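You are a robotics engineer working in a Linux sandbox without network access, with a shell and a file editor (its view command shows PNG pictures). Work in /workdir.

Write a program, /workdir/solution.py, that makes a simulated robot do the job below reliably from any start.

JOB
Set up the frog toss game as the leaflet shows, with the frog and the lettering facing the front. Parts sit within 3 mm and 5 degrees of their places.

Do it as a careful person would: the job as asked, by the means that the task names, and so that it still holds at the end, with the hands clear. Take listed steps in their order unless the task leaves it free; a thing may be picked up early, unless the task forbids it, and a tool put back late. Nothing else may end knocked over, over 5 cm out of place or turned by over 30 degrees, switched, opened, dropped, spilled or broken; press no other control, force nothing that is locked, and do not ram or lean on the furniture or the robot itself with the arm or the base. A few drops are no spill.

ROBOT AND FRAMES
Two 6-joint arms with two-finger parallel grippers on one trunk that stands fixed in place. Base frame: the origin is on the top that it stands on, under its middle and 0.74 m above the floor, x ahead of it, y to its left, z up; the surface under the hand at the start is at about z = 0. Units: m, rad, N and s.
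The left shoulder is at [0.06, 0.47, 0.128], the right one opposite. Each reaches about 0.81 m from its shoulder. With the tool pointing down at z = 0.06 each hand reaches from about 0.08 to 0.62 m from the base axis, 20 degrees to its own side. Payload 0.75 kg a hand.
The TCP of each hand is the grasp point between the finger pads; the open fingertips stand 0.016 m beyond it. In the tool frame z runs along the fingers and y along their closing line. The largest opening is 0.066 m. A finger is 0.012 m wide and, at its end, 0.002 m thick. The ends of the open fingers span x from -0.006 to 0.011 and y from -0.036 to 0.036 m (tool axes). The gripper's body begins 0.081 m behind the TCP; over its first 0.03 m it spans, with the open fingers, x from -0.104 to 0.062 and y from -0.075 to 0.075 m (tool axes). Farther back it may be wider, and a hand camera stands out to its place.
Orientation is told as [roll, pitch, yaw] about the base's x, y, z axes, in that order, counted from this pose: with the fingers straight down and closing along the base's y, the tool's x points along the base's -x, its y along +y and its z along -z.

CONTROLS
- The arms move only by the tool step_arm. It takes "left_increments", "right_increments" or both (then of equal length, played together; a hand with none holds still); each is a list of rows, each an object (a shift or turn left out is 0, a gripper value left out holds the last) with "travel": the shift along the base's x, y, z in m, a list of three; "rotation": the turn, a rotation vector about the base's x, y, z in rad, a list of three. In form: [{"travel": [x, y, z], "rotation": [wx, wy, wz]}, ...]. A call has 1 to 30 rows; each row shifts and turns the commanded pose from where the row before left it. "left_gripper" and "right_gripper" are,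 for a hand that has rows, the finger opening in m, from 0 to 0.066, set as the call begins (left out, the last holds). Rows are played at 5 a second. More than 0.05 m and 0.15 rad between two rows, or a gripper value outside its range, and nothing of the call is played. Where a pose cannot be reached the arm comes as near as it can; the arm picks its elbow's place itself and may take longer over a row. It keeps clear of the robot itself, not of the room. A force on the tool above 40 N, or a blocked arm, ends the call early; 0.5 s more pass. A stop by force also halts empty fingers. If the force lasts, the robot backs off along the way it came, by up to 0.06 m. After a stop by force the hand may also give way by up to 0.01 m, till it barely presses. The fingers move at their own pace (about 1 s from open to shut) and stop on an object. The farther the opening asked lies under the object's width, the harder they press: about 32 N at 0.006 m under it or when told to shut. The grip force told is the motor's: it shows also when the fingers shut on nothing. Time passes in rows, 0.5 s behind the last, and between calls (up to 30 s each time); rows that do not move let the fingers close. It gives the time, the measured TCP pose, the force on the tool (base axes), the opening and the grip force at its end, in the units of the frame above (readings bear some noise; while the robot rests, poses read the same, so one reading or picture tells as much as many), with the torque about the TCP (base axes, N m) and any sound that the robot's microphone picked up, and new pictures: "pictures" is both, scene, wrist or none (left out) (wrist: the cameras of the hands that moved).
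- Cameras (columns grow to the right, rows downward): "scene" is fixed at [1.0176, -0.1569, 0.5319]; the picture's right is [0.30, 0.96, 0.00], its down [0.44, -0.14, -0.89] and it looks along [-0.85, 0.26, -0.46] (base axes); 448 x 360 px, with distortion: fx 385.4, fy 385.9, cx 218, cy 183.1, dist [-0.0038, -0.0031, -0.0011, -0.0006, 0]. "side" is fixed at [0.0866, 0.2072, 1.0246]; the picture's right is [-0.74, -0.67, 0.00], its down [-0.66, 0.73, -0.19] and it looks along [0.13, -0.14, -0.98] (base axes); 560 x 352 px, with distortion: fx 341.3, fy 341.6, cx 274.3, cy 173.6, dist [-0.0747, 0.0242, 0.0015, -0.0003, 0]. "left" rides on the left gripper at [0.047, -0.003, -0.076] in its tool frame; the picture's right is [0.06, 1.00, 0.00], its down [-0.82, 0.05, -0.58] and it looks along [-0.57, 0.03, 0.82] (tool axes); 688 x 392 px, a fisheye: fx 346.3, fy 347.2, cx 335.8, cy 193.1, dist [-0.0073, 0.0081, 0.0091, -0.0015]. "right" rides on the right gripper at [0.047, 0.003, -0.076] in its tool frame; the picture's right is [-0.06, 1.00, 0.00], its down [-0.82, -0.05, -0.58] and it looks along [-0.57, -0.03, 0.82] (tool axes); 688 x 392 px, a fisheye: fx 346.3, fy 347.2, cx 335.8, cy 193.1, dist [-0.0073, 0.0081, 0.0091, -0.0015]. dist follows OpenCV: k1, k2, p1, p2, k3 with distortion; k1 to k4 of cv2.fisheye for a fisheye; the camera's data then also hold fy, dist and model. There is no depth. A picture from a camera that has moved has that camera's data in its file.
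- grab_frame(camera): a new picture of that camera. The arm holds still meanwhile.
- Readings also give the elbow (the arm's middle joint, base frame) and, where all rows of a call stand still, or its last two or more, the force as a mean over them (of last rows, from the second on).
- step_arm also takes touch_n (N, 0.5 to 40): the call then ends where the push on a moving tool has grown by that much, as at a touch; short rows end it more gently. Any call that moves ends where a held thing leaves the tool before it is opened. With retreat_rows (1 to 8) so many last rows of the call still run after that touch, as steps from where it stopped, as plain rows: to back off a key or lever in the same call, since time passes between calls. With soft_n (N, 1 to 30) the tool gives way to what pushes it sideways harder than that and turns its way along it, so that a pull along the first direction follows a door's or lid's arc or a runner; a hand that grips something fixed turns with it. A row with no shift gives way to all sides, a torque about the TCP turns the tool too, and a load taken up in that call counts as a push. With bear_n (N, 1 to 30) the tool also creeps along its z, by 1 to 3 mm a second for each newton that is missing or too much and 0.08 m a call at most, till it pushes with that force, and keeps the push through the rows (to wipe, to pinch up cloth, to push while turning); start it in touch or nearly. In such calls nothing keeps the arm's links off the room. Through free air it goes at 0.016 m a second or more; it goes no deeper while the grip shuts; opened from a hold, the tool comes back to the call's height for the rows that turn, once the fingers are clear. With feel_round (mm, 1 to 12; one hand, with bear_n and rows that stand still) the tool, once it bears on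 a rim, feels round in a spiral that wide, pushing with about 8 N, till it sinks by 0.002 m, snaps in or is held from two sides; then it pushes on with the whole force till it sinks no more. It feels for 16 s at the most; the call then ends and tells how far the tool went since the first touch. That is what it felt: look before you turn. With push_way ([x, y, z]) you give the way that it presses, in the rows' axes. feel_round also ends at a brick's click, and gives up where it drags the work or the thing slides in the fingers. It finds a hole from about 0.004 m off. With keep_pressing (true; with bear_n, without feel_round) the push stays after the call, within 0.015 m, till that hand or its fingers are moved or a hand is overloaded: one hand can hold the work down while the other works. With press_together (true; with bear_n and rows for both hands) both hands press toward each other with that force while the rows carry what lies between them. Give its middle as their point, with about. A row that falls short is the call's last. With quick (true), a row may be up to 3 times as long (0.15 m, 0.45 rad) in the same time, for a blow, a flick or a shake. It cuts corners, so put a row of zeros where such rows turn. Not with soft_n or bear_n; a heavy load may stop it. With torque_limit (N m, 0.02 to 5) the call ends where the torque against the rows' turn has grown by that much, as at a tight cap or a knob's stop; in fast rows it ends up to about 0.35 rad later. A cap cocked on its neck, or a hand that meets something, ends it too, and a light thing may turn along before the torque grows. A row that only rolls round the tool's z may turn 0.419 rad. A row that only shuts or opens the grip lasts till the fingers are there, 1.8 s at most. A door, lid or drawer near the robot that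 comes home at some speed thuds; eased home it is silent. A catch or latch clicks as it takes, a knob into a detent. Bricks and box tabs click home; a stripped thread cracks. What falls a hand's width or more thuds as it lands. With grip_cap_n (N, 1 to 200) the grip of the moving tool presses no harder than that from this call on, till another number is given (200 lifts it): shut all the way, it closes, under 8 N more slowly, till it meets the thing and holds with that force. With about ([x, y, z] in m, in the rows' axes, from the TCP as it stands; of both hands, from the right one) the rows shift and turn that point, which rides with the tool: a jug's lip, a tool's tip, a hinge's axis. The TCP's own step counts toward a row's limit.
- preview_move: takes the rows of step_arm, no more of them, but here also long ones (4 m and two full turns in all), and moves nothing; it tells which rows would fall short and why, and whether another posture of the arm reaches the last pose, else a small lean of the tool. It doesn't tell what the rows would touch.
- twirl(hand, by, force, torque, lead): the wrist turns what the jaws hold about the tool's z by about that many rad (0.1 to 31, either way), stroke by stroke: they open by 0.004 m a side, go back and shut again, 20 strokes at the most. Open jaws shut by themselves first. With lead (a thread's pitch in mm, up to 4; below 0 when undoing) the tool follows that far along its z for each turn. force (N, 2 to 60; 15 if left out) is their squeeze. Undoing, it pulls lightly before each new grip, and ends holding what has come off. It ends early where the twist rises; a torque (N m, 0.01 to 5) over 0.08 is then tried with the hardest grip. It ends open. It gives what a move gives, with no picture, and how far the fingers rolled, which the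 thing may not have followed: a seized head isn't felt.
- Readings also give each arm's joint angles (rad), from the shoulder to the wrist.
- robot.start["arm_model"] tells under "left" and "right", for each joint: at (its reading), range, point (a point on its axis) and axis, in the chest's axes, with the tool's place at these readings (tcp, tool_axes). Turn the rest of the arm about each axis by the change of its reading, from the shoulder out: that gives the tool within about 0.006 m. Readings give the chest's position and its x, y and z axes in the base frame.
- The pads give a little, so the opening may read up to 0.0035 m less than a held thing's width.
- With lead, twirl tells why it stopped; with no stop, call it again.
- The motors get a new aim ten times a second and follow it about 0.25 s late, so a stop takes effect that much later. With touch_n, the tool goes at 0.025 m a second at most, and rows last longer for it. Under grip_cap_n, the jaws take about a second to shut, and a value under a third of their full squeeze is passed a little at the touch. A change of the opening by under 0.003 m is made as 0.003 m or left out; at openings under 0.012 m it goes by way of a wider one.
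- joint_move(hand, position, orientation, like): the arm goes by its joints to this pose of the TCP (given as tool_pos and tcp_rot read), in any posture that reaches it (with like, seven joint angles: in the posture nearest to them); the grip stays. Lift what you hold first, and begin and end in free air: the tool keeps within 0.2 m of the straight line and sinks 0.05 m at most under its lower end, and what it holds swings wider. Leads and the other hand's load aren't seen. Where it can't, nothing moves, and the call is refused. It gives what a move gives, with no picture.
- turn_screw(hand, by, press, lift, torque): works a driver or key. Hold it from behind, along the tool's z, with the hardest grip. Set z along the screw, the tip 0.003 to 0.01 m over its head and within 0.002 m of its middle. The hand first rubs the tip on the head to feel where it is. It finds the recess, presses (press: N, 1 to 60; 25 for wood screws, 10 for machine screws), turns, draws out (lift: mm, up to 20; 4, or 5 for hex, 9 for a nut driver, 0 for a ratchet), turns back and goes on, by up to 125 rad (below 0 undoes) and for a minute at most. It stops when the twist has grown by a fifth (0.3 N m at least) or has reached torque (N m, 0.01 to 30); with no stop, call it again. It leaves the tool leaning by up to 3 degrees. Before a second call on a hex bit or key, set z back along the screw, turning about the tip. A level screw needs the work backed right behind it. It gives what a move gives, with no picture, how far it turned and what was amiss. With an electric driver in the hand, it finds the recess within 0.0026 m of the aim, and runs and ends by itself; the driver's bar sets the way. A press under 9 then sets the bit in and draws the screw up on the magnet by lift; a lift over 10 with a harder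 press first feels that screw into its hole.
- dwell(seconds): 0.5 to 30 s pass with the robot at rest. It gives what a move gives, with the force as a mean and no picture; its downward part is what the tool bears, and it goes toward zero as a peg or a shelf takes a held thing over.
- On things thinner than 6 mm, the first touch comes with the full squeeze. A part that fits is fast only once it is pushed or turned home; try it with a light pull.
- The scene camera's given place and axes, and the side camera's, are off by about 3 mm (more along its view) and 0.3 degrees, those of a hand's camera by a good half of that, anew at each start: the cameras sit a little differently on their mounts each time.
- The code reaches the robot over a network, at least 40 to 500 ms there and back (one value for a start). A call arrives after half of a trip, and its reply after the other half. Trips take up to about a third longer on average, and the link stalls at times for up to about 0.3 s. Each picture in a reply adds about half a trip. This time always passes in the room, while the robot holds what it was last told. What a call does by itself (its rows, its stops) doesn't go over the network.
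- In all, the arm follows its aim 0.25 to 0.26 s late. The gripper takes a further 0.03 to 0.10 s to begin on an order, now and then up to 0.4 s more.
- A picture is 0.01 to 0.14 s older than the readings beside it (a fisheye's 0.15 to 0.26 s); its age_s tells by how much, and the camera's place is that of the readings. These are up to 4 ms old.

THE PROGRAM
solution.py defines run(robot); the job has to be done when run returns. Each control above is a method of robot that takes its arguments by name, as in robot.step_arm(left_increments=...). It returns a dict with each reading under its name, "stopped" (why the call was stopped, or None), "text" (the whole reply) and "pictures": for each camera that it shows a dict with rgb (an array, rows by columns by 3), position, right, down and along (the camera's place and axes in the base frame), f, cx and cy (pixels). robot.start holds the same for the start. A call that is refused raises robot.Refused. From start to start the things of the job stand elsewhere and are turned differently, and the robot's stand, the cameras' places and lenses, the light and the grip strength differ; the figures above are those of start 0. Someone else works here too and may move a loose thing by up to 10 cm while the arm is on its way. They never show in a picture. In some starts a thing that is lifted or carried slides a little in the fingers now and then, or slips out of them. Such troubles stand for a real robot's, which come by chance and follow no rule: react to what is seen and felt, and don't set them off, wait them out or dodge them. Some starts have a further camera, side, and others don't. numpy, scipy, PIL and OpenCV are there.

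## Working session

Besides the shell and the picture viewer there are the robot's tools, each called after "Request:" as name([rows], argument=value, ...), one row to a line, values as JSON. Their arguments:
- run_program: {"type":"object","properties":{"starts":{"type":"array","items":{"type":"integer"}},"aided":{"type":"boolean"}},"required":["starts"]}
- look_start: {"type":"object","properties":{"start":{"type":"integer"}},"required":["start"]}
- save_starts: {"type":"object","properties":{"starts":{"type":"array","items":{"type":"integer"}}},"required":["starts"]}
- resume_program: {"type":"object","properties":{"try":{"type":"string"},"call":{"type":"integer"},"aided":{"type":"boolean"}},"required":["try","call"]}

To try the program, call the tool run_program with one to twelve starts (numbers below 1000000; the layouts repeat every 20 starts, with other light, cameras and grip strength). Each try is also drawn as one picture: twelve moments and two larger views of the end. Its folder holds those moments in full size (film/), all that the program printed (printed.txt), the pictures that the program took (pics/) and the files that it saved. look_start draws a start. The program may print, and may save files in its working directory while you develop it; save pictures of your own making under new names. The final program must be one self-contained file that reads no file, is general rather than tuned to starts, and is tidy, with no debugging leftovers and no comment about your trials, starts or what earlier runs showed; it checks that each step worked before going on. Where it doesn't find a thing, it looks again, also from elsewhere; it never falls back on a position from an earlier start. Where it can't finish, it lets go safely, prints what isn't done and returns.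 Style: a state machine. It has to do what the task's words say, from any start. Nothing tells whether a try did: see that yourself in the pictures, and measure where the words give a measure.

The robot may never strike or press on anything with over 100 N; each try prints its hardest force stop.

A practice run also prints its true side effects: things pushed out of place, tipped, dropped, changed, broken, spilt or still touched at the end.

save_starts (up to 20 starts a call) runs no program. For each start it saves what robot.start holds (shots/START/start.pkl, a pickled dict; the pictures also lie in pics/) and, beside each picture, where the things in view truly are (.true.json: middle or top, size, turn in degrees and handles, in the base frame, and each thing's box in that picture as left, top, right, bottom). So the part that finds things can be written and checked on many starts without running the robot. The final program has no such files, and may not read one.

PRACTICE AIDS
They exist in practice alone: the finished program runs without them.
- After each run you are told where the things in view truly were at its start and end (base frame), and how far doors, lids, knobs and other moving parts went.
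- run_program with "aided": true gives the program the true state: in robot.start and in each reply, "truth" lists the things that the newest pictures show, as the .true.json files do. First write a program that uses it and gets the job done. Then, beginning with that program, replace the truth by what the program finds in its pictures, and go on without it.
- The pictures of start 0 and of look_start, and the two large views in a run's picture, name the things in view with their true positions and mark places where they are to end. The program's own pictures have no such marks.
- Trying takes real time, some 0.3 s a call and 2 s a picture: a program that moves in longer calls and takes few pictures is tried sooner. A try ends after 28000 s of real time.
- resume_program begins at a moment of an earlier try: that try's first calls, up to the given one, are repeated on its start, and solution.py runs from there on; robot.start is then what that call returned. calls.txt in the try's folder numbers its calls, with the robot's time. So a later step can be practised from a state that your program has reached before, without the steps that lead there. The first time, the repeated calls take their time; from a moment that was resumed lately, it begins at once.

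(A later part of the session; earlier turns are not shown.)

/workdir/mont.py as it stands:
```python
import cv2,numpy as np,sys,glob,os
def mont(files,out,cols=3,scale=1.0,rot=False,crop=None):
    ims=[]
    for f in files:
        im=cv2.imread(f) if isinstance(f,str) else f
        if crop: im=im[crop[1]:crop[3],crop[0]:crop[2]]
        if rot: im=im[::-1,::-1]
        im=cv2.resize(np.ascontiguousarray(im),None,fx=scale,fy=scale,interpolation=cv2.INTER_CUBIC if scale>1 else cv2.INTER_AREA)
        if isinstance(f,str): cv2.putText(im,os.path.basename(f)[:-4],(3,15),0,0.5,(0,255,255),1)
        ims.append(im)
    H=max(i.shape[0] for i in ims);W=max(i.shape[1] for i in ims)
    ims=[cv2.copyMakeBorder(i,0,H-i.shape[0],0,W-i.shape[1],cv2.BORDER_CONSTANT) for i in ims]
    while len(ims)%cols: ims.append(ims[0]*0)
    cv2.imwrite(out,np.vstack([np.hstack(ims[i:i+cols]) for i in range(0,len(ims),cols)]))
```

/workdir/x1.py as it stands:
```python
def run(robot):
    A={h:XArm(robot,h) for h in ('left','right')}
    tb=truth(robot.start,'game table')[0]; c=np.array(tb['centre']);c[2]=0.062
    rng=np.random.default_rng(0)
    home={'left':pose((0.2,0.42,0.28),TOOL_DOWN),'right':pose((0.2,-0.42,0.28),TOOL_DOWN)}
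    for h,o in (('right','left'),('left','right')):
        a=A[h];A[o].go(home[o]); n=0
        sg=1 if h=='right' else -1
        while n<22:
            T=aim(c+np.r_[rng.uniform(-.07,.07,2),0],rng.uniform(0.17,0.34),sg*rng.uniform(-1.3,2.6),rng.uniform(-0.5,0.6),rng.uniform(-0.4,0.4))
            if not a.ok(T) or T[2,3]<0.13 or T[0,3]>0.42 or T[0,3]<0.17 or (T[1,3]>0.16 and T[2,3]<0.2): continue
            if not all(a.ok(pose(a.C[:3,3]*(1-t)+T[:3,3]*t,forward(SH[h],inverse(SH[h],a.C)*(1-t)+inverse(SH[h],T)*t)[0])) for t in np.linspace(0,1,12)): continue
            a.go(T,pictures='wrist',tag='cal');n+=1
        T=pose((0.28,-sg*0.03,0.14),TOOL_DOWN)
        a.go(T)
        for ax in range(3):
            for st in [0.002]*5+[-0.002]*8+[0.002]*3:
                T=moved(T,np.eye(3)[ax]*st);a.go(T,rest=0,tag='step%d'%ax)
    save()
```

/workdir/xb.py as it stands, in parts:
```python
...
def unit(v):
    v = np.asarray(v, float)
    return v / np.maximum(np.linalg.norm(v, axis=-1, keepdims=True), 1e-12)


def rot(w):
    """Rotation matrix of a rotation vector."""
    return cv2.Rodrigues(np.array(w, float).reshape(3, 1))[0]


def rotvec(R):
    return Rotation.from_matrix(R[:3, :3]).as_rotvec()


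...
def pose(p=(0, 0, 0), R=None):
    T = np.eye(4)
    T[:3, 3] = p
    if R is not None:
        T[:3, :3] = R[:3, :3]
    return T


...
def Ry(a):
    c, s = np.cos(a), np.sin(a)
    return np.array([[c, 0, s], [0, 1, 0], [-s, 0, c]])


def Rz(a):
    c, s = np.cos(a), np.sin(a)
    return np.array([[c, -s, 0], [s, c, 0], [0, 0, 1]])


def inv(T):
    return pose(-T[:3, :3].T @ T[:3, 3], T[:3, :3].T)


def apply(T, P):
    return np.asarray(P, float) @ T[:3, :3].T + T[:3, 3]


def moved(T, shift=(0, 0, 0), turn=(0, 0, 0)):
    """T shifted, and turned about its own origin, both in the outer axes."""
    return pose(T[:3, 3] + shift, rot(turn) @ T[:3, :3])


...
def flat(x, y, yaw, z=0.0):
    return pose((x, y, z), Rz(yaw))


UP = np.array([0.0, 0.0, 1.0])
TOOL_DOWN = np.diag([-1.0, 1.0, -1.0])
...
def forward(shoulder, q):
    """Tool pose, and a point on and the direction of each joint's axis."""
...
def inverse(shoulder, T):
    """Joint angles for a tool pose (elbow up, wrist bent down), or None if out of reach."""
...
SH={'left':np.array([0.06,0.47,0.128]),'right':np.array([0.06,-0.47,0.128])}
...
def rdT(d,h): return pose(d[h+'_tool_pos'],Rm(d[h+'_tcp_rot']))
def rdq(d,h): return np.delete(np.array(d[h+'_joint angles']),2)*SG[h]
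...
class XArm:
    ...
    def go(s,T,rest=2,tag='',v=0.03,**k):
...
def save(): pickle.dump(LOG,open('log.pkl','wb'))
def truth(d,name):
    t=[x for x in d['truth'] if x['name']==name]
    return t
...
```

View /workdir/v/a.png

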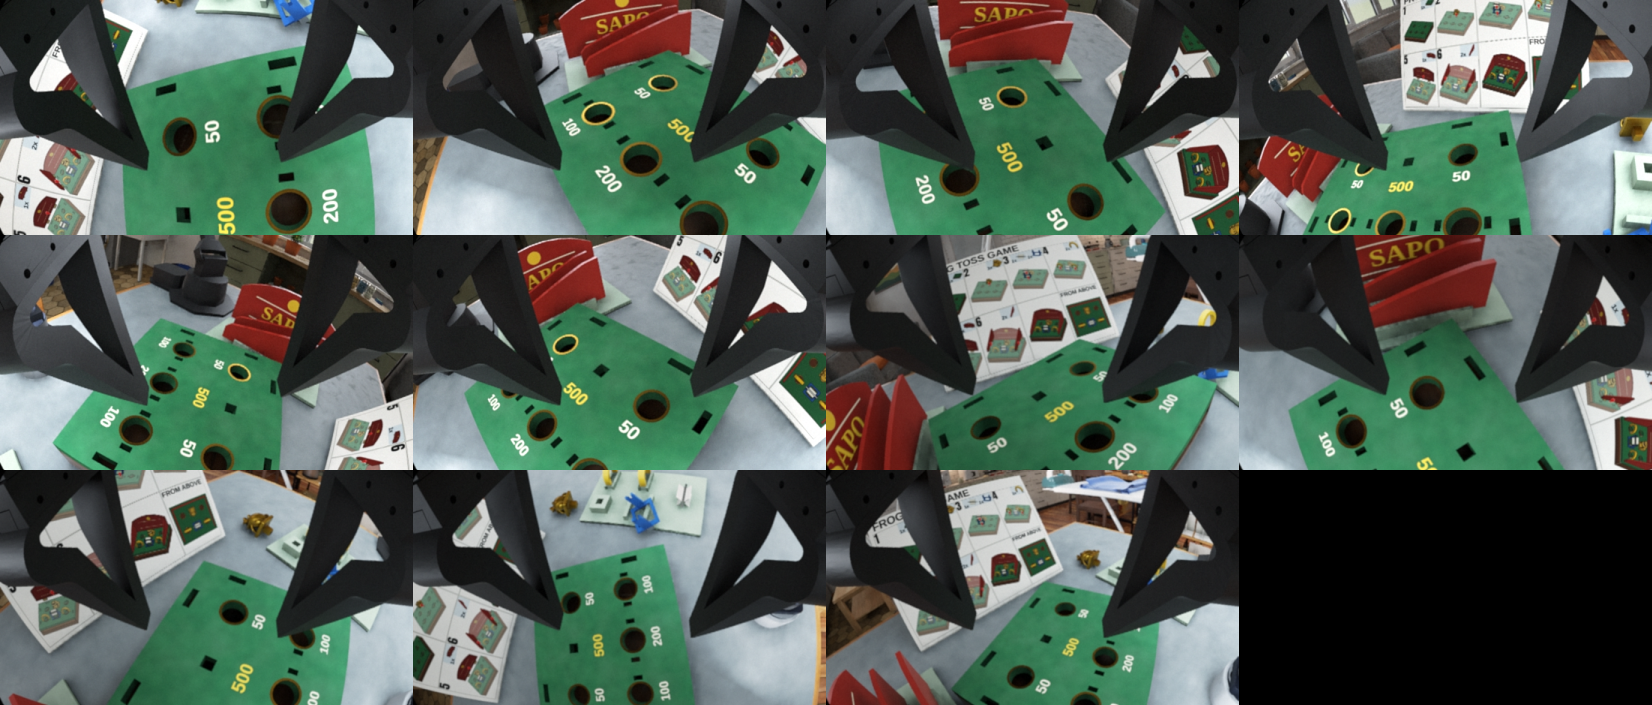

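```bash
cd /workdir; cat > src/cam.py <<'EOF'


# ---------------------------------------------------------------- pictures

class Lens:
    """The fisheye model of a hand camera."""

    def __init__(self, picture):
        self.f = np.array([picture["f"], picture.get("fy", picture["f"])], float)
        self.c = np.array([picture["cx"], picture["cy"]], float)
        self.k = np.array(picture["dist"], float)[:4]
        self.height, self.width = picture["rgb"].shape[:2]

    def _bent(self, t):
        k, s = self.k, t * t
        return t * (1 + s * (k[0] + s * (k[1] + s * (k[2] + s * k[3]))))

    def pixels(self, P):
        """Pixels of points given in the camera's axes."""
        r = np.hypot(P[..., 0], P[..., 1]) + 1e-12
        t = np.arctan2(r, P[..., 2])
        bent = self._bent(np.minimum(t, 1.5)) + np.maximum(t - 1.5, 0)
        return P[..., :2] * (bent / r)[..., None] * self.f + self.c

    def rays(self, uv):
        """Unit rays, in the camera's axes, of pixels."""
        m = (np.asarray(uv, float) - self.c) / self.f
        d = np.linalg.norm(m, axis=-1) + 1e-12
        t = d.copy()
        for _ in range(5):
            t += d - self._bent(t)
        return np.concatenate([m * (np.sin(t) / d)[..., None], np.cos(t)[..., None]], axis=-1)


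def camera_pose(picture):
    axes = np.array([picture["right"], picture["down"], picture["along"]], float).T
    u, _, vt = np.linalg.svd(axes)
    return pose(picture["position"], u @ vt)


def sample(image, uv):
    """Bilinear samples of an image at an array of pixels."""
    shape = uv.shape[:-1]
    m = uv.reshape(-1, 2).astype(np.float32)
    n = len(m)
    if n == 0:
        return np.zeros(shape + image.shape[2:], np.float32)
    m = np.concatenate([m, np.zeros((-n % 512, 2), np.float32)]).reshape(-1, 512, 2)
    out = cv2.remap(image, m, None, cv2.INTER_LINEAR, borderMode=cv2.BORDER_REPLICATE)
    return out.reshape((-1,) + image.shape[2:])[:n].reshape(shape + image.shape[2:])
EOF
cat src/kin.py src/cam.py src/x_base.py > xb.py
cat > a1.py <<'EOF'
from xb import *
from mont import *
np.set_printoptions(precision=4,suppress=True,linewidth=200)
L=pickle.load(open('runs/003_start0/log.pkl','rb'))
cal=[d for d in L if d['tag']=='cal']
for d in cal[::6]:
    h=d['hand'];print(h,(inv(rdT(d,h))@camera_pose(d['pictures'][h]))[:3].ravel())
G=flat(0.277,0.105,np.radians(-74),0.062)
xs=np.arange(-0.16,0.16,0.0005);ys=np.arange(0.14,-0.14,-0.0005)
P=np.stack(np.broadcast_arrays(xs[None],ys[:,None],0.),-1)
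out=[]
for d in [cal[i] for i in (0,8,20,28,36,40)]:
    p=d['pictures'][d['hand']];l=Lens(p)
    im=sample(p['rgb'],l.pixels(apply(inv(camera_pose(p))@G,P)))[:,:,::-1].copy()
    cv2.rectangle(im,(40,40),(600,520),(255,0,255),1)
    out.append(im)
mont(out,'v/a.png',cols=3)
EOF
python3 a1.py
```

```text
right [-0.0595 -0.8167 -0.5739  0.0469  0.9982 -0.0491 -0.0336  0.0032 -0.0008 -0.5749  0.8182 -0.0761]
right [-0.0581 -0.8166 -0.5743  0.0459  0.9983 -0.0472 -0.0339  0.0028  0.0006 -0.5753  0.818  -0.0759]
right [-0.0581 -0.8169 -0.5738  0.0461  0.9983 -0.0467 -0.0346  0.0032  0.0015 -0.5749  0.8182 -0.0761]
right [-0.06   -0.8158 -0.5752  0.046   0.9982 -0.0491 -0.0344  0.0029 -0.0002 -0.5762  0.8173 -0.0761]
left [ 0.0597 -0.8166 -0.574   0.0474  0.9982  0.048   0.0356 -0.0038 -0.0015 -0.5751  0.8181 -0.0767]
left [ 0.0605 -0.8157 -0.5753  0.0478  0.9982  0.0498  0.0343 -0.0023  0.0007 -0.5763  0.8172 -0.0758]
left [ 0.0603 -0.8162 -0.5745  0.0461  0.9982  0.0487  0.0356 -0.0041 -0.001  -0.5756  0.8177 -0.0757]
left [ 0.0599 -0.8172 -0.5732  0.0476  0.9982  0.0497  0.0335 -0.002   0.0011 -0.5741  0.8188 -0.0754]
```

View /workdir/v/a.png

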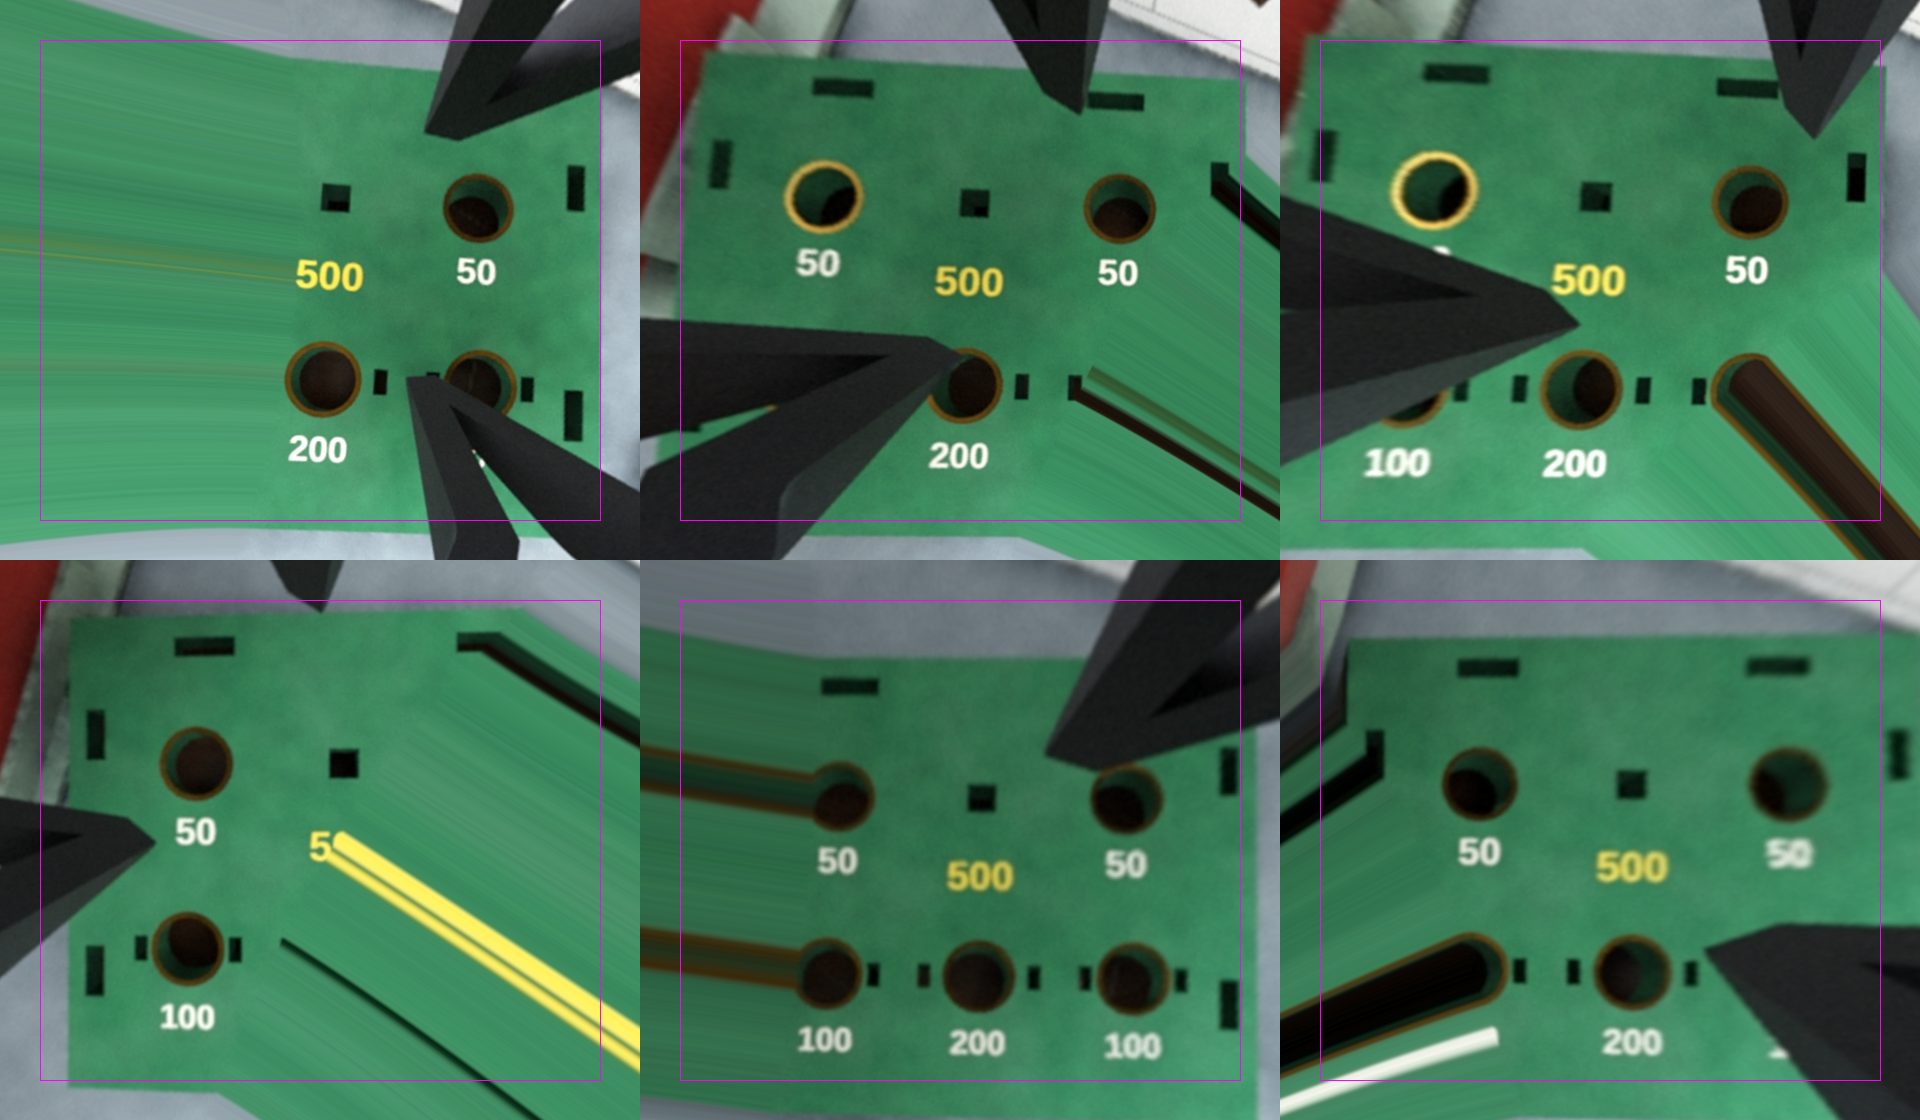

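```bash
cd /workdir; cat > a2.py <<'EOF'
from xb import *
from mont import *
from scipy.optimize import least_squares
import sys
np.set_printoptions(precision=4,suppress=True,linewidth=200)
# params
P0=dict(sq_y=0.045,sq=0.0145,rb_x=0.075,rb_y=0.045,rb_r=0.019,f_y=-0.05,rf_x=0.08,rf_r=0.019,rc_r=0.019,st_x=0.029,st_w=0.0065,st_l=0.013,h_d=0.0245,h_w=0.0065,h_l=0.013,
 b_x=0.075,b_y=0.106,b_l=0.031,b_w=0.009,s_x=0.127,s_y1=0.06,s_y2=-0.065,s_l=0.025,s_w=0.009,W=0.28,D=0.24)
def shapes(p):
    R=[(0,p['sq_y'],p['sq'],p['sq'])];C=[(0,p['f_y'],p['rc_r'])]
    for s in (-1,1):
        R+=[(s*p['st_x'],p['f_y'],p['st_w'],p['st_l']),(s*(p['rf_x']-p['h_d']),p['f_y'],p['h_w'],p['h_l']),(s*(p['rf_x']+p['h_d']),p['f_y'],p['h_w'],p['h_l']),
            (s*p['b_x'],p['b_y'],p['b_l'],p['b_w']),(s*p['s_x'],p['s_y1'],p['s_w'],p['s_l']),(s*p['s_x'],p['s_y2'],p['s_w'],p['s_l'])]
        C+=[(s*p['rb_x'],p['rb_y'],p['rb_r']),(s*p['rf_x'],p['f_y'],p['rf_r'])]
    return R,C
def edges(p):
    R,C=shapes(p);P=[];N=[]
    def rect(x,y,w,l,sg,n):
        for t in np.linspace(-.32,.32,n) if sg<0 else np.linspace(-.48,.48,n):
            for s in (-1,1):
                P.append((x+s*w/2,y+t*l,0));N.append((s*sg,0,0));P.append((x+t*w,y+s*l/2,0));N.append((0,s*sg,0))
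    for r in R: rect(*r,-1,5)
    for x,y,r in C:
        for a in np.arange(32)*np.pi/16: P.append((x+r*np.cos(a),y+r*np.sin(a),0));N.append((-np.cos(a),-np.sin(a),0))
    k=len(P)
    rect(0,0,p['W'],p['D'],1,40)
    return np.array(P),np.array(N,float),np.arange(len(P))>=k
def feat(rgb):
    f=rgb.astype(np.float32);return f[...,1]-0.75*f[...,0]-0.25*f[...,2]
def templ(res):
    R,C=shapes(P0);w,h=int(0.3/res),int(0.26/res);X,Y=np.meshgrid((np.arange(w)-(w-1)/2)*res,(np.arange(h)-(h-1)/2)*res)
    t=np.where((abs(X)<.14)&(abs(Y)<.12),1.,0)
    for x,y,a,b in R: t[(abs(X-x)<a/2)&(abs(Y-y)<b/2)]=0
    for x,y,r in C: t[np.hypot(X-x,Y-y)<r]=0
    return t.astype(np.float32)
def hp(a): return cv2.GaussianBlur(a,(0,0),1.2)-cv2.GaussianBlur(a,(0,0),6)
def coarse(g,ok,l,T):
    res=0.002;t=hp(templ(res));best=(-1e9,)
    X,Y=np.meshgrid((np.arange(190)-94.5)*res,(np.arange(170)-84.5)*res)
    for a in np.radians(np.arange(-6,7,2)):
      for z in (-.012,0,.012):
        Q=T@flat(0,0,a,z);uv=l.pixels(apply(Q,np.stack([X,Y,0*X],-1)))
        v=sample(ok.astype(np.float32),uv)*((uv[...,0]>0)&(uv[...,0]<l.width)&(uv[...,1]>0)&(uv[...,1]<l.height))
        im=sample(g,uv);v=v.astype(np.float32)
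        b=lambda s:cv2.GaussianBlur(im*v,(0,0),s)/(cv2.GaussianBlur(v,(0,0),s)+1e-3)
        m=cv2.matchTemplate((b(1.2)-b(6))*v,t,cv2.TM_CCORR);_,s,_,(i,j)=cv2.minMaxLoc(m)
        if s>best[0]:best=(s,Q@pose(((i-20)*res,(j-20)*res,0)))
    return best[1]
def measure(g,ok,l,T,P,N,outer,rng):
    Q=apply(T,P);uv=l.pixels(Q);tg=l.pixels(apply(T,P+1e-4*np.cross(N,UP)))-uv;n=unit(tg[:,::-1]*[1,-1])
    n*=np.sign(np.sum(n*(l.pixels(apply(T,P+1e-4*N))-uv),1))[:,None]
    s=np.arange(-rng-1,rng+1.01,0.5);pts=uv[:,None]+s[None,:,None]*n[:,None]
    v=sample(g,pts);good=(sample(ok.astype(np.float32),pts).min(1)>.99)&(pts.min((1,2))>2)&(pts[...,0].max(1)<l.width-3)&(pts[...,1].max(1)<l.height-3)
    good&=~(outer&(np.sum((N@T[:3,:3].T)*Q,1)<0))
    d=v[:,:-2]-v[:,2:];i=np.clip(d.argmax(1),1,d.shape[1]-2);k=np.arange(len(P));a,b,c=d[k,i-1],d[k,i],d[k,i+1]
    off=s[i+1]+0.25*np.clip((a-c)/np.minimum(a-2*b+c,-1e-6),-2,2);good&=b>3
    return good,n,uv+n*off[:,None]
def tw(T,x): return T@pose(x[:3],rot(x[3:]))
def fit(g,ok,l,T,p):
    P,N,outer=edges(p)
    for rng in (12,8,5,3,3):
        good,n,m=measure(g,ok,l,T,P,N,outer,rng)
        f=lambda x:np.sum((l.pixels(apply(tw(T,x),P[good]))-m[good])*n[good],1)
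        r=least_squares(f,np.zeros(6),loss='cauchy',f_scale=rng/6,x_scale=1e-3);T=tw(T,r.x)
    return T,good,n,m,r.fun
if __name__=='__main__':
    data=[]
    for st in (0,1,3):
        L=pickle.load(open(f'runs/003_start{st}/log.pkl','rb'))
        tb=truth(L[1],'game table')[0];G=flat(*tb['centre'][:2],np.radians(tb['yaw']),0.062)
        for h in ('right','left'):
            cal=[d for d in L if d['tag']=='cal' and d['hand']==h]
            mx=np.percentile([d['pictures'][h]['rgb'].max(2) for d in cal],75,axis=0)
            ok=cv2.erode(cv2.morphologyEx((mx>85).astype(np.uint8),cv2.MORPH_OPEN,np.ones((9,9))),np.ones((9,9)))>0
            for d in cal:
                p=d['pictures'][h];l=Lens(p);g=cv2.GaussianBlur(feat(p['rgb']),(0,0),0.8)
                T=coarse(g,ok,l,inv(camera_pose(p))@G);T,good,n,m,r=fit(g,ok,l,T,P0)
                data.append(dict(st=st,h=h,d=d,l=l,g=g,ok=ok,T=T,G=G,med=np.median(abs(r)),n=good.sum()))
    print(np.round([x['med'] for x in data],2))
    p=dict(P0);keys=[k for k in p if k!='W']
    for it in range(3):
        P,N,outer=edges(p);dP=[(edges({**p,k:p[k]+1e-4})[0]-P)/1e-4 for k in keys]
        H=np.zeros((len(keys)+5,)*2);b=np.zeros(len(keys)+5);meds=[]
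        for x in data:
            T,good,n,m,r=fit(x['g'],x['ok'],x['l'],x['T'],p);x['T']=T;l=x['l'];x['med']=np.median(abs(r));meds.append(x['med'])
            if x['med']>.8: continue
            f=lambda T,P:np.sum((l.pixels(apply(T,P[good]))-m[good])*n[good],1)
            r=f(T,P);A=np.array([(f(tw(T,e*1e-5),P)-r)/1e-5 for e in np.eye(6)]).T
            uv=m[good]-l.c;nn=n[good];rad=np.sum(uv*nn,1)
            B=np.array([(f(T,P+e*1e-5)-r)/1e-5 for e in dP]+[np.ones(len(r)),rad,nn[:,0],nn[:,1],rad*np.sum(uv**2,1)/346**2]).T
            w=1/np.sqrt(1+(r/.5)**2);A*=w[:,None];B*=w[:,None];r=r*w
            B-=A@np.linalg.lstsq(A,B,rcond=None)[0];H+=B.T@B;b+=B.T@r
        s=-np.linalg.solve(H,b)
        for k,v in zip(keys,s):p[k]+=v
        print(np.median(meds),s[-5:],{k:round(float(v)*1e3,2) for k,v in p.items()})
    pickle.dump([{k:v for k,v in x.items() if k in('st','h','T','G','med','n')}|dict(q=rdq(x['d'],x['h']),tool=rdT(x['d'],x['h']),cmd=x['d']['cmd'],cam=camera_pose(x['d']['pictures'][x['h']]),F=x['d'][x['h']+'_wrist_force']) for x in data],open('v/cal.pkl','wb'))
EOF
time python3 a2.py
```

```text
[0.59 0.47 0.51 0.87 0.67 0.52 0.52 0.52 0.52 0.67 0.41 0.48 0.62 0.42 0.44 0.53 0.5  0.63 0.51 0.49 0.58 0.49 0.45 0.51 0.46 0.37 0.37 0.46 0.49 0.49 0.56 0.54 0.31 0.49 0.47 0.51 0.53 0.47 0.41
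 0.45 0.33 0.62 0.39 0.46 0.48 0.61 0.55 0.47 0.52 0.56 0.74 0.47 0.4  0.4  0.32 0.62 0.43 0.45 0.49 0.48 0.65 0.43 0.51 0.55 0.57 0.68 0.63 0.42 0.45 0.46 0.52 0.42 0.43 0.4  0.59 0.43 0.43 0.29
 0.43 0.48 0.6  0.48 0.4  0.45 0.6  0.48 0.39 0.38 0.63 0.62 0.43 0.5  0.67 0.46 0.42 0.53 0.43 0.54 0.53 0.4  0.48 0.5  0.55 0.46 0.57 0.47 0.5  0.45 0.38 0.47 0.43 0.47 0.52 0.28 0.42 0.5  0.57
 0.61 0.43 0.47 0.44 0.46 0.51 0.55 0.39 0.42 0.44 0.53 0.41 0.38 0.49 0.42]
0.47578866215328863 [-0.0599  0.003   0.4264 -0.5293 -0.0017] {'sq_y': 45.05, 'sq': 14.16, 'rb_x': 74.28, 'rb_y': 45.2, 'rb_r': 18.82, 'f_y': -48.34, 'rf_x': 78.51, 'rf_r': 18.8, 'rc_r': 18.8, 'st_x': 28.24, 'st_w': 6.21, 'st_l': 12.35, 'h_d': 24.3, 'h_w': 5.92, 'h_l': 12.33, 'b_x': 70.89, 'b_y': 104.25, 'b_l': 29.83, 'b_w': 9.1, 's_x': 126.09, 's_y1': 60.09, 's_y2': -60.7, 's_l': 25.03, 's_w': 8.93, 'W': 280.0, 'D': 239.82}
0.23622386486409916 [-0.0164  0.0006  0.2181 -0.6767 -0.0011] {'sq_y': 45.02, 'sq': 14.15, 'rb_x': 74.12, 'rb_y': 45.2, 'rb_r': 18.82, 'f_y': -48.04, 'rf_x': 78.18, 'rf_r': 18.77, 'rc_r': 18.77, 'st_x': 28.07, 'st_w': 6.22, 'st_l': 12.29, 'h_d': 24.25, 'h_w': 5.85, 'h_l': 12.27, 'b_x': 70.17, 'b_y': 104.07, 'b_l': 30.21, 'b_w': 9.18, 's_x': 125.97, 's_y1': 60.09, 's_y2': -60.15, 's_l': 25.15, 's_w': 9.06, 'W': 280.0, 'D': 239.73}
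0.1799636047411222 [-0.0112  0.0004  0.1936 -0.7517 -0.0011] {'sq_y': 45.0, 'sq': 14.16, 'rb_x': 74.07, 'rb_y': 45.2, 'rb_r': 18.82, 'f_y': -47.97, 'rf_x': 78.08, 'rf_r': 18.77, 'rc_r': 18.77, 'st_x': 28.03, 'st_w': 6.23, 'st_l': 12.28, 'h_d': 24.24, 'h_w': 5.81, 'h_l': 12.25, 'b_x': 70.02, 'b_y': 104.03, 'b_l': 30.26, 'b_w': 9.22, 's_x': 125.95, 's_y1': 60.08, 's_y2': -60.03, 's_l': 25.19, 's_w': 9.11, 'W': 280.0, 'D': 239.68}
real	0m28.309s
user	0m39.264s
sys	0m0.429s
```

```bash
cd /workdir; cat > a3.py <<'EOF'
from xb import *
from scipy.optimize import least_squares
np.set_printoptions(precision=2,suppress=True,linewidth=200)
D=pickle.load(open('v/cal.pkl','rb'))
for st in (0,1,3):
  for h in ('right','left'):
    S=[x for x in D if x['st']==st and x['h']==h and x['med']<0.4]
    M=np.mean([inv(x['tool'])@x['cam'] for x in S],0);u,_,v=np.linalg.svd(M[:3,:3]);M[:3,:3]=u@v
    if st==0 and h=='right' or st==1 and h=='left':
      for x in S[:14]:
        tool=x['G']@inv(x['T'])@inv(M); rd=x['cam']@inv(M)
        qt=inverse(SH[h],tool);qr=inverse(SH[h],rd)
        print(qr,(tool[:3,3]-rd[:3,3])*1e3,np.degrees(rotvec(tool[:3,:3]@rd[:3,:3].T)),np.round((qt-qr)*1e3),np.round((inverse(SH[h],x['cmd'])-qr)*1e3))
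    def res(p):
        r=[]
        G=S[0]['G']@flat(*p[12:15])
        for x in S:
            q=inverse(SH[h],x['cam']@inv(M))
            T=forward(SH[h],q+p[:6])[0]@pose(p[6:9],rot(p[9:12]));tool=G@inv(x['T'])@inv(M)
            r+=list((T[:3,3]-tool[:3,3])*1e3)+list(np.degrees(rotvec(T[:3,:3]@tool[:3,:3].T))*3)
        return np.r_[r,p[6:9]/.002,p[9:12]/.004,p[12:15]/[.0003,.0003,.005]]
    r=least_squares(res,np.zeros(15));print(st,h,len(S),r.x*1e3,np.sqrt(np.mean(r.fun[:-9].reshape(-1,6)**2,0))/[1,1,1,3,3,3])
EOF
python3 a3.py
```

```text
[ 1.18  0.39  1.38 -0.04  0.89  2.51] [-4.51  6.6   2.09] [-1.33 -4.97  2.95] [ 38.   7. -12. -94.  -5.   5.] [ -5.  -3.  17.  38. -36. -30.]
[1.19 0.72 0.75 0.14 1.48 2.04] [-1.12  5.7  -2.39] [-1.19 -4.96  1.48] [ 35.  20. -32. -89.   1.   1.] [ -3.  -6.  10.  27. -19. -22.]
[ 1.29  0.15  1.57 -0.2   1.08 -0.4 ] [-4.63  8.56  3.97] [-0.62 -4.64  2.93] [ 44.  11. -14. -85.  -5.   7.] [ 19. -21.  20. -35. -22.  27.]
[1.16 0.49 1.14 0.12 1.33 0.16] [-3.49  6.58 -1.69] [-0.61 -5.09  2.71] [ 42.   3.  -1. -86. -26.  -2.] [  2.  10. -22. -15.   2.  13.]
[ 1.21  0.51  1.11  0.19  1.34 -0.07] [-3.81  6.28 -2.34] [-0.6  -4.8   2.17] [ 41.   9. -13. -83. -15.   5.] [ 12.   4. -13. -15.  -5.   6.]
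[ 1.32  0.65  0.66 -0.07  1.56  0.35] [-4.21  7.48  1.28] [-0.31 -4.84  0.89] [ 40.  22. -35. -87.  -1.   2.] [  8.   8. -19. -14.   4.  10.]
[ 1.06 -0.24  1.9   0.21  0.98 -0.  ] [-2.64  5.33 -0.13] [-1.5  -5.13  2.18] [  59.    4.   -5. -107.  -21.   31.] [  5.  -4.   6. -23. -10.  17.]
[ 1.24  0.35  1.45  0.07  0.94 -0.3 ] [-6.42  7.63  0.29] [-0.63 -4.76  3.09] [ 43.  10. -13. -88. -12.   9.] [ 16.  10. -25. -34.   2.  26.]
[ 1.21  0.76  0.6  -0.1   1.67 -0.15] [-4.26  7.03  1.  ] [-0.82 -4.6   1.21] [ 40.  14. -20. -82.  -7.   3.] [  3.  -5.   1. -22. -11.  15.]
[1.14 0.39 1.4  0.07 0.87 0.18] [-6.83  8.18  0.7 ] [-1.11 -4.95  2.9 ] [ 43.   8. -11. -96. -14.  15.] [ -1. -15.  -8. -18.  -2.  26.]
[ 1.19  0.35  1.08  0.01  1.52 -1.  ] [-2.94  5.15  0.16] [-0.92 -4.5   1.46] [ 42.   4.  -4. -81. -13.   5.] [ 13. -25.  15. -22. -33.   3.]
[ 1.26  0.27  1.35  0.01  1.13 -0.26] [-4.82  7.41  1.25] [-0.6  -4.85  2.29] [ 43.  10. -14. -88. -10.   8.] [ 15. -20.   7. -29. -14.  31.]
[1.17 0.16 1.58 0.   0.97 0.86] [-3.5   7.77  1.45] [-1.   -5.2   2.99] [ 45.   9.  -9. -97. -16.  11.] [ -7.  -5. -11.  -0.   4.   2.]
[1.08 0.6  0.72 0.33 1.58 0.95] [-2.18  6.65 -4.3 ] [-1.28 -4.88  0.58] [ 40.  12. -19. -91. -13.   4.] [ -8.  17. -34.   8.  18.   3.]
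0 right 22 [ 36.12   7.65  -8.12 -82.41 -12.87 -11.18  -0.98   1.51  -0.42  -0.97  -3.88  -0.     0.07   0.02  10.71] [0.29 0.15 0.29 0.09 0.1  0.12]
0 left 22 [  8.79  12.37 -12.53  30.56  36.34 -19.87   0.92   0.94  -2.83  -4.8   -0.99   0.    -1.    -0.41  17.21] [0.75 0.88 1.15 0.11 0.17 0.1 ]
1 right 22 [ 34.33   8.6   -3.18 -68.96 -23.25 -18.51  -0.96   0.35   2.28  -0.75  -2.27  -0.    -0.1    0.17  13.02] [0.55 0.36 0.55 0.09 0.12 0.09]
[-1.28  0.1   1.71  0.5   0.98 -1.71] [-6.2  -2.92  2.67] [-0.67 -1.46  1.15] [-31.  -0.   2.  46.  10. -68.] [  0.  14. -24. -17.  -4.   6.]
[-0.69 -0.    1.7  -0.41  1.31  0.94] [ 1.27  3.05 -0.  ] [ 1.66 -0.43  2.02] [ -8.  -5.  -2.  35.   0. -52.] [ -6. -20.  17.  17. -32.  -4.]
[-0.78  0.45  1.33 -0.59  1.25 -1.24] [-2.85  0.41  0.33] [ 2.21 -0.21  1.68] [-16.  -7.  -2.  40.   2. -64.] [  1.  14. -23. -19.  12.   8.]
[-1.01  0.44  1.17 -0.22  1.33  1.55] [ 2.79 -0.73  1.6 ] [ 1.08 -0.85  2.11] [ -8.   9. -23.  33.  13. -50.] [-11. -40.  32.  13. -56.   2.]
[-1.01  0.44  1.18  0.06  1.47  0.13] [-0.2  -0.13  4.  ] [ 0.76 -1.87  2.08] [-16.  -3.  -7.  37.   8. -53.] [ -2. -10.  10.  27. -11. -16.]
[-0.88  0.45  0.84 -0.19  1.84 -0.2 ] [-0.46 -0.2   2.33] [ 1.45 -1.42  2.73] [-16.   1. -13.  37.   7. -55.] [ 3.  2. -5. 12. -3.  4.]
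[-0.87 -0.01  1.71 -0.23  1.17 -0.21] [-1.74  2.18  1.8 ] [ 1.23 -0.88  2.  ] [-19. -11.   2.  43.   3. -63.] [ -0.  -6.  -2.  16.  -4. -12.]
[-0.74 -0.03  1.65 -0.41  1.39  0.41] [0.52 3.18 0.34] [ 1.78 -0.55  2.15] [-11.  -7.  -1.  37.   2. -55.] [ -5. -19.   3.  22. -20.   3.]
[-1.06  0.23  1.46  0.05  1.2  -2.1 ] [-3.85 -3.89  3.27] [ 0.66 -1.44  1.9 ] [-29.   5. -16.  45.  14. -68.] [  9.  -1.   2. -26. -14.  18.]
[-1.27 -0.07  1.58  0.06  1.4  -1.01] [-2.79 -1.16  1.88] [ 0.34 -1.75  2.32] [-32.   2.  -6.  48.   7. -71.] [  2. -17.  13.  -4.  -2.   9.]
[-0.92  0.35  1.08 -0.19  1.61  0.08] [0.22 0.7  2.04] [ 1.24 -1.29  2.5 ] [-14.  -3.  -6.  37.   4. -54.] [ -0.  -2.   5.  17. -13.   9.]
[-1.47  0.35  1.42  0.59  1.36  0.98] [-1.08 -4.8   7.01] [-1.28 -1.71  1.03] [-14.   6. -22.  28.  13. -36.] [-12. -28.  40.  32. -36. -28.]
[-1.3   0.08  1.47  0.34  1.41 -0.1 ] [-2.08 -0.92  4.71] [-0.56 -2.    1.86] [-24.  -3.  -3.  42.   8. -57.] [ -1. -25.  29.  21. -15. -22.]
[-1.43  0.45  1.1   0.35  1.54 -0.75] [-3.63 -1.96  3.21] [-0.62 -2.34  1.92] [-24.   4.  -7.  42.   8. -57.] [ -2.  -8.  10.   8.  -1. -13.]
1 left 22 [-15.83   6.79  -2.77  34.57  -5.32 -47.63   2.57   1.14  -5.26  -1.72  -3.47   0.    -0.39  -0.13  -6.36] [0.47 0.51 0.74 0.13 0.11 0.08]
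3 right 22 [-17.39 -15.76  19.35  79.09 -34.58  17.23   2.82   0.56  -3.46  -0.92  -1.1   -0.    -1.19   0.64   5.5 ] [0.93 1.02 1.12 0.22 0.15 0.13]
3 left 22 [-43.04  -1.09  10.37  80.04 -33.79 -12.13   1.61   0.03  -1.61  -2.57  -1.68  -0.     0.24   0.28 -14.25] [0.6  0.43 0.66 0.11 0.15 0.13]
```

```bash
cd /workdir
cat > x2.py <<'EOF'
def run(robot):
    A={h:XArm(robot,h) for h in ('left','right')}
    tb=truth(robot.start,'game table')[0]; G=flat(*tb['centre'][:2],np.radians(tb['yaw']),0.062)
    A['left'].go(pose((0.2,0.42,0.28),TOOL_DOWN))
    a=A['right']
    p=apply(G,(0.078,-0.048,0))
    R=Rz(1.1)@TOOL_DOWN
    for o in (0.066,0.05,0.04,0.03,0.02,0.012,0.0):
        a.go(pose(p+[0,0,0.12],Rz(1.1)@Ry(-0.3)@TOOL_DOWN),right_gripper=o,rest=6,pictures='wrist',tag='open')
    a.go(pose(p+[0.004,-0.005,0.04],R),pictures='both')
    d=a.go(pose(p+[0.004,-0.005,0.0],R),v=0.01,pictures='both')
    T=a.C
    for i in range(8):
        T=moved(T,(0.004,-0.01,0))
        d=a.go(T,v=0.01,pictures='scene' if i%2 else 'none');print(a.T[:3,3]-T[:3,3],d['right_wrist_force'],truth(d,'game table'))
    for i in range(6):
        T=moved(T,(0.02,-0.003,0))
        d=a.go(T,v=0.01,pictures='scene' if i%2 else 'none');print(a.T[:3,3]-T[:3,3],d['right_wrist_force'],truth(d,'game table'))
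    a.go(moved(a.C,(0,0,0.08)))
    save()
EOF
cat src/kin.py src/x_base.py x2.py > solution.py
cat > a3.py <<'EOF'
from xb import *
from scipy.optimize import least_squares
np.set_printoptions(precision=2,suppress=True,linewidth=200)
D=pickle.load(open('v/cal.pkl','rb'))
def grav(h,q):
    T,p,a=forward(SH[h],q);com=[(p[1]+p[2])/2,(p[2]+p[3])/2,p[3]+0.08*T[:3,2]];m=[0.8,0.6,0.8]
    tau=np.zeros(6)
    for j in range(1,6):
        for k in range(3):
            if k>=min(j-1,2): tau[j]+=a[j]@np.cross(com[k]-p[j],[0,0,-9.81*m[k]])
    return tau
for mode in (0,1,2,3):
 print('mode',mode)
 for st in (0,1,3):
  for h in ('right','left'):
    S=[x for x in D if x['st']==st and x['h']==h and x['med']<0.4]
    M=np.mean([inv(x['tool'])@x['cam'] for x in S],0);u,_,v=np.linalg.svd(M[:3,:3]);M[:3,:3]=u@v
    Q=[inverse(SH[h],x['cam']@inv(M)) for x in S];TAU=[grav(h,q) for q in Q];E=[inverse(SH[h],x['cmd'])-q for x,q in zip(S,Q)]
    def res(p):
        r=[]
        G=S[0]['G']@flat(*p[12:15])
        for x,q,tau,e in zip(S,Q,TAU,E):
            dq=p[:6].copy()
            if mode>0: dq[1:5]+=p[15:19]*tau[1:5]
            if mode==2: dq+=p[19:25]*np.tanh(e/0.01)
            if mode==3: dq+=p[19:25]*(q-np.mean(Q,0))
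            T=forward(SH[h],q+dq)[0]@pose(p[6:9],rot(p[9:12]));tool=G@inv(x['T'])@inv(M)
            r+=list((T[:3,3]-tool[:3,3])*1e3)+list(np.degrees(rotvec(T[:3,:3]@tool[:3,:3].T))*3)
        return np.r_[r,p[6:9]/.002,p[9:12]/.004,p[12:15]/[.0003,.0003,.005],p[15:]/0.03]
    r=least_squares(res,np.zeros(25));print(st,h[0],np.round(r.x*1e3,0).astype(int),np.sqrt(np.mean(r.fun[:-19].reshape(-1,6)**2,0))/[1,1,1,3,3,3])
EOF
python3 a3.py
```

```text
mode 0
0 r [ 36   8  -8 -82 -13 -11  -1   2   0  -1  -4   0   0   0  11   0   0   0   0   0   0   0   0   0   0] [0.29 0.15 0.29 0.09 0.1  0.12]
0 l [  9  12 -13  31  36 -20   1   1  -3  -5  -1   0  -1   0  17   0   0   0   0   0   0   0   0   0   0] [0.75 0.88 1.15 0.11 0.17 0.1 ]
1 r [ 34   9  -3 -69 -23 -19  -1   0   2  -1  -2   0   0   0  13   0   0   0   0   0   0   0   0   0   0] [0.55 0.36 0.55 0.09 0.12 0.09]
1 l [-16   7  -3  35  -5 -48   3   1  -5  -2  -3   0   0   0  -6   0   0   0   0   0   0   0   0   0   0] [0.47 0.51 0.74 0.13 0.11 0.08]
3 r [-17 -16  19  79 -35  17   3   1  -3  -1  -1   0  -1   1   6   0   0   0   0   0   0   0   0   0   0] [0.93 1.02 1.12 0.22 0.15 0.13]
3 l [-43  -1  10  80 -34 -12   2   0  -2  -3  -2   0   0   0 -14   0   0   0   0   0   0   0   0   0   0] [0.6  0.43 0.66 0.11 0.15 0.13]
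mode 1
0 r [ 36   8 -11 -82 -13 -11  -1   2   0  -1  -4   0   0   0  11   0   1   4   3   0   0   0   0   0   0] [0.28 0.16 0.29 0.09 0.1  0.12]
0 l [  9  24 -50  31  35 -20   1   1  -4  -5  -2   0  -1   0  17  -2  11 -21  -9   0   0   0   0   0   0] [0.61 0.84 0.51 0.21 0.13 0.09]
1 r [ 34   8  -4 -69 -23 -18  -1   0   2  -1  -2   0   0   0  13   0   1   3  -8   0   0   0   0   0   0] [0.53 0.38 0.53 0.09 0.12 0.09]
1 l [-16   9 -30  35  -5 -48   3   1  -5  -2  -3   0   0   0  -6   0   8  -5  -1   0   0   0   0   0   0] [0.43 0.46 0.64 0.14 0.12 0.07]
3 r [-17 -32  47  78 -34  19   3   0  -2  -1   0   0  -1   0   5   2  -7  19  -8   0   0   0   0   0   0] [0.82 1.04 0.48 0.25 0.18 0.13]
3 l [-43  -1  22  80 -34 -12   2   0  -1  -3  -2   0   0   0 -14   0  -4   5  -1   0   0   0   0   0   0] [0.58 0.38 0.65 0.12 0.16 0.12]
mode 2
0 r [ 36   7 -14 -83 -14 -11  -1   1   0   0  -3   0   0   0  11   0   2   3   3   0   0  -1  -2  -1  -1] [0.27 0.18 0.24 0.09 0.1  0.12]
0 l [  9  23 -49  31  37 -20   1   1  -4  -5  -2   0  -1   0  17  -2  11 -21  -9   0   1   1  -1   2  -1] [0.59 0.8  0.51 0.21 0.14 0.1 ]
1 r [ 34   8  -5 -69 -23 -18  -1   0   2   0  -1   0   0   0  13   0   1   2  -9   0   0   0  -2  -1   0] [0.51 0.38 0.53 0.1  0.11 0.08]
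1 l [-16   9 -31  35  -6 -47   3   1  -5  -2  -3   0   0   0  -6   0   8  -5  -2  -1   0   0  -1   0  -1] [0.4  0.43 0.63 0.14 0.12 0.07]
3 r [-18 -33  52  79 -34  17   3   0  -2  -1   0   0  -1   0   6   2  -9  15  -3   3   0   0   3  -2   3] [0.8  0.93 0.44 0.25 0.17 0.14]
3 l [-43   0  27  80 -31 -13   2   0  -2  -2  -2   0   0   0 -14   0  -5   3   0   1   0   0   1   2   2] [0.52 0.33 0.66 0.12 0.14 0.12]
mode 3
0 r [ 36  16 -16 -82 -13 -11  -1   2   0  -1  -4   0   0   0  11  -1   2   1   4   0   6   1  -2   1   0] [0.27 0.16 0.27 0.09 0.1  0.12]
0 l [  9  32 -43  30  35 -20   1   1  -4  -5  -3   0   0   0  18  -3   9  -5  -2  -9  13  10   6  12   0] [0.4  0.46 0.39 0.16 0.12 0.16]
1 r [ 34  -6   4 -69 -26 -18  -1   0   2  -1  -2   0   0   0  13   2  -1  -1   6   1 -12  -3  -1   3   0] [0.51 0.34 0.44 0.08 0.11 0.11]
1 l [-16  18 -29  35  -5 -48   3   1  -6  -2  -4   0   0   0  -6  -2   7   0  -4  -1   8   3   3   1   0] [0.42 0.4  0.64 0.13 0.12 0.08]
3 r [-17 -44  39  77 -34  18   2   0   0  -2   1   0   0   0   6   3  -4  -2  13  17  -6  -6  -5  -1   0] [0.58 0.67 0.45 0.24 0.12 0.19]
3 l [-44  -1  20  80 -30 -13   1   0   0  -3  -2   0   0   0 -14   0  -4   1  -1   6   3   2  -1  -1   0] [0.48 0.4  0.66 0.11 0.16 0.14]
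```

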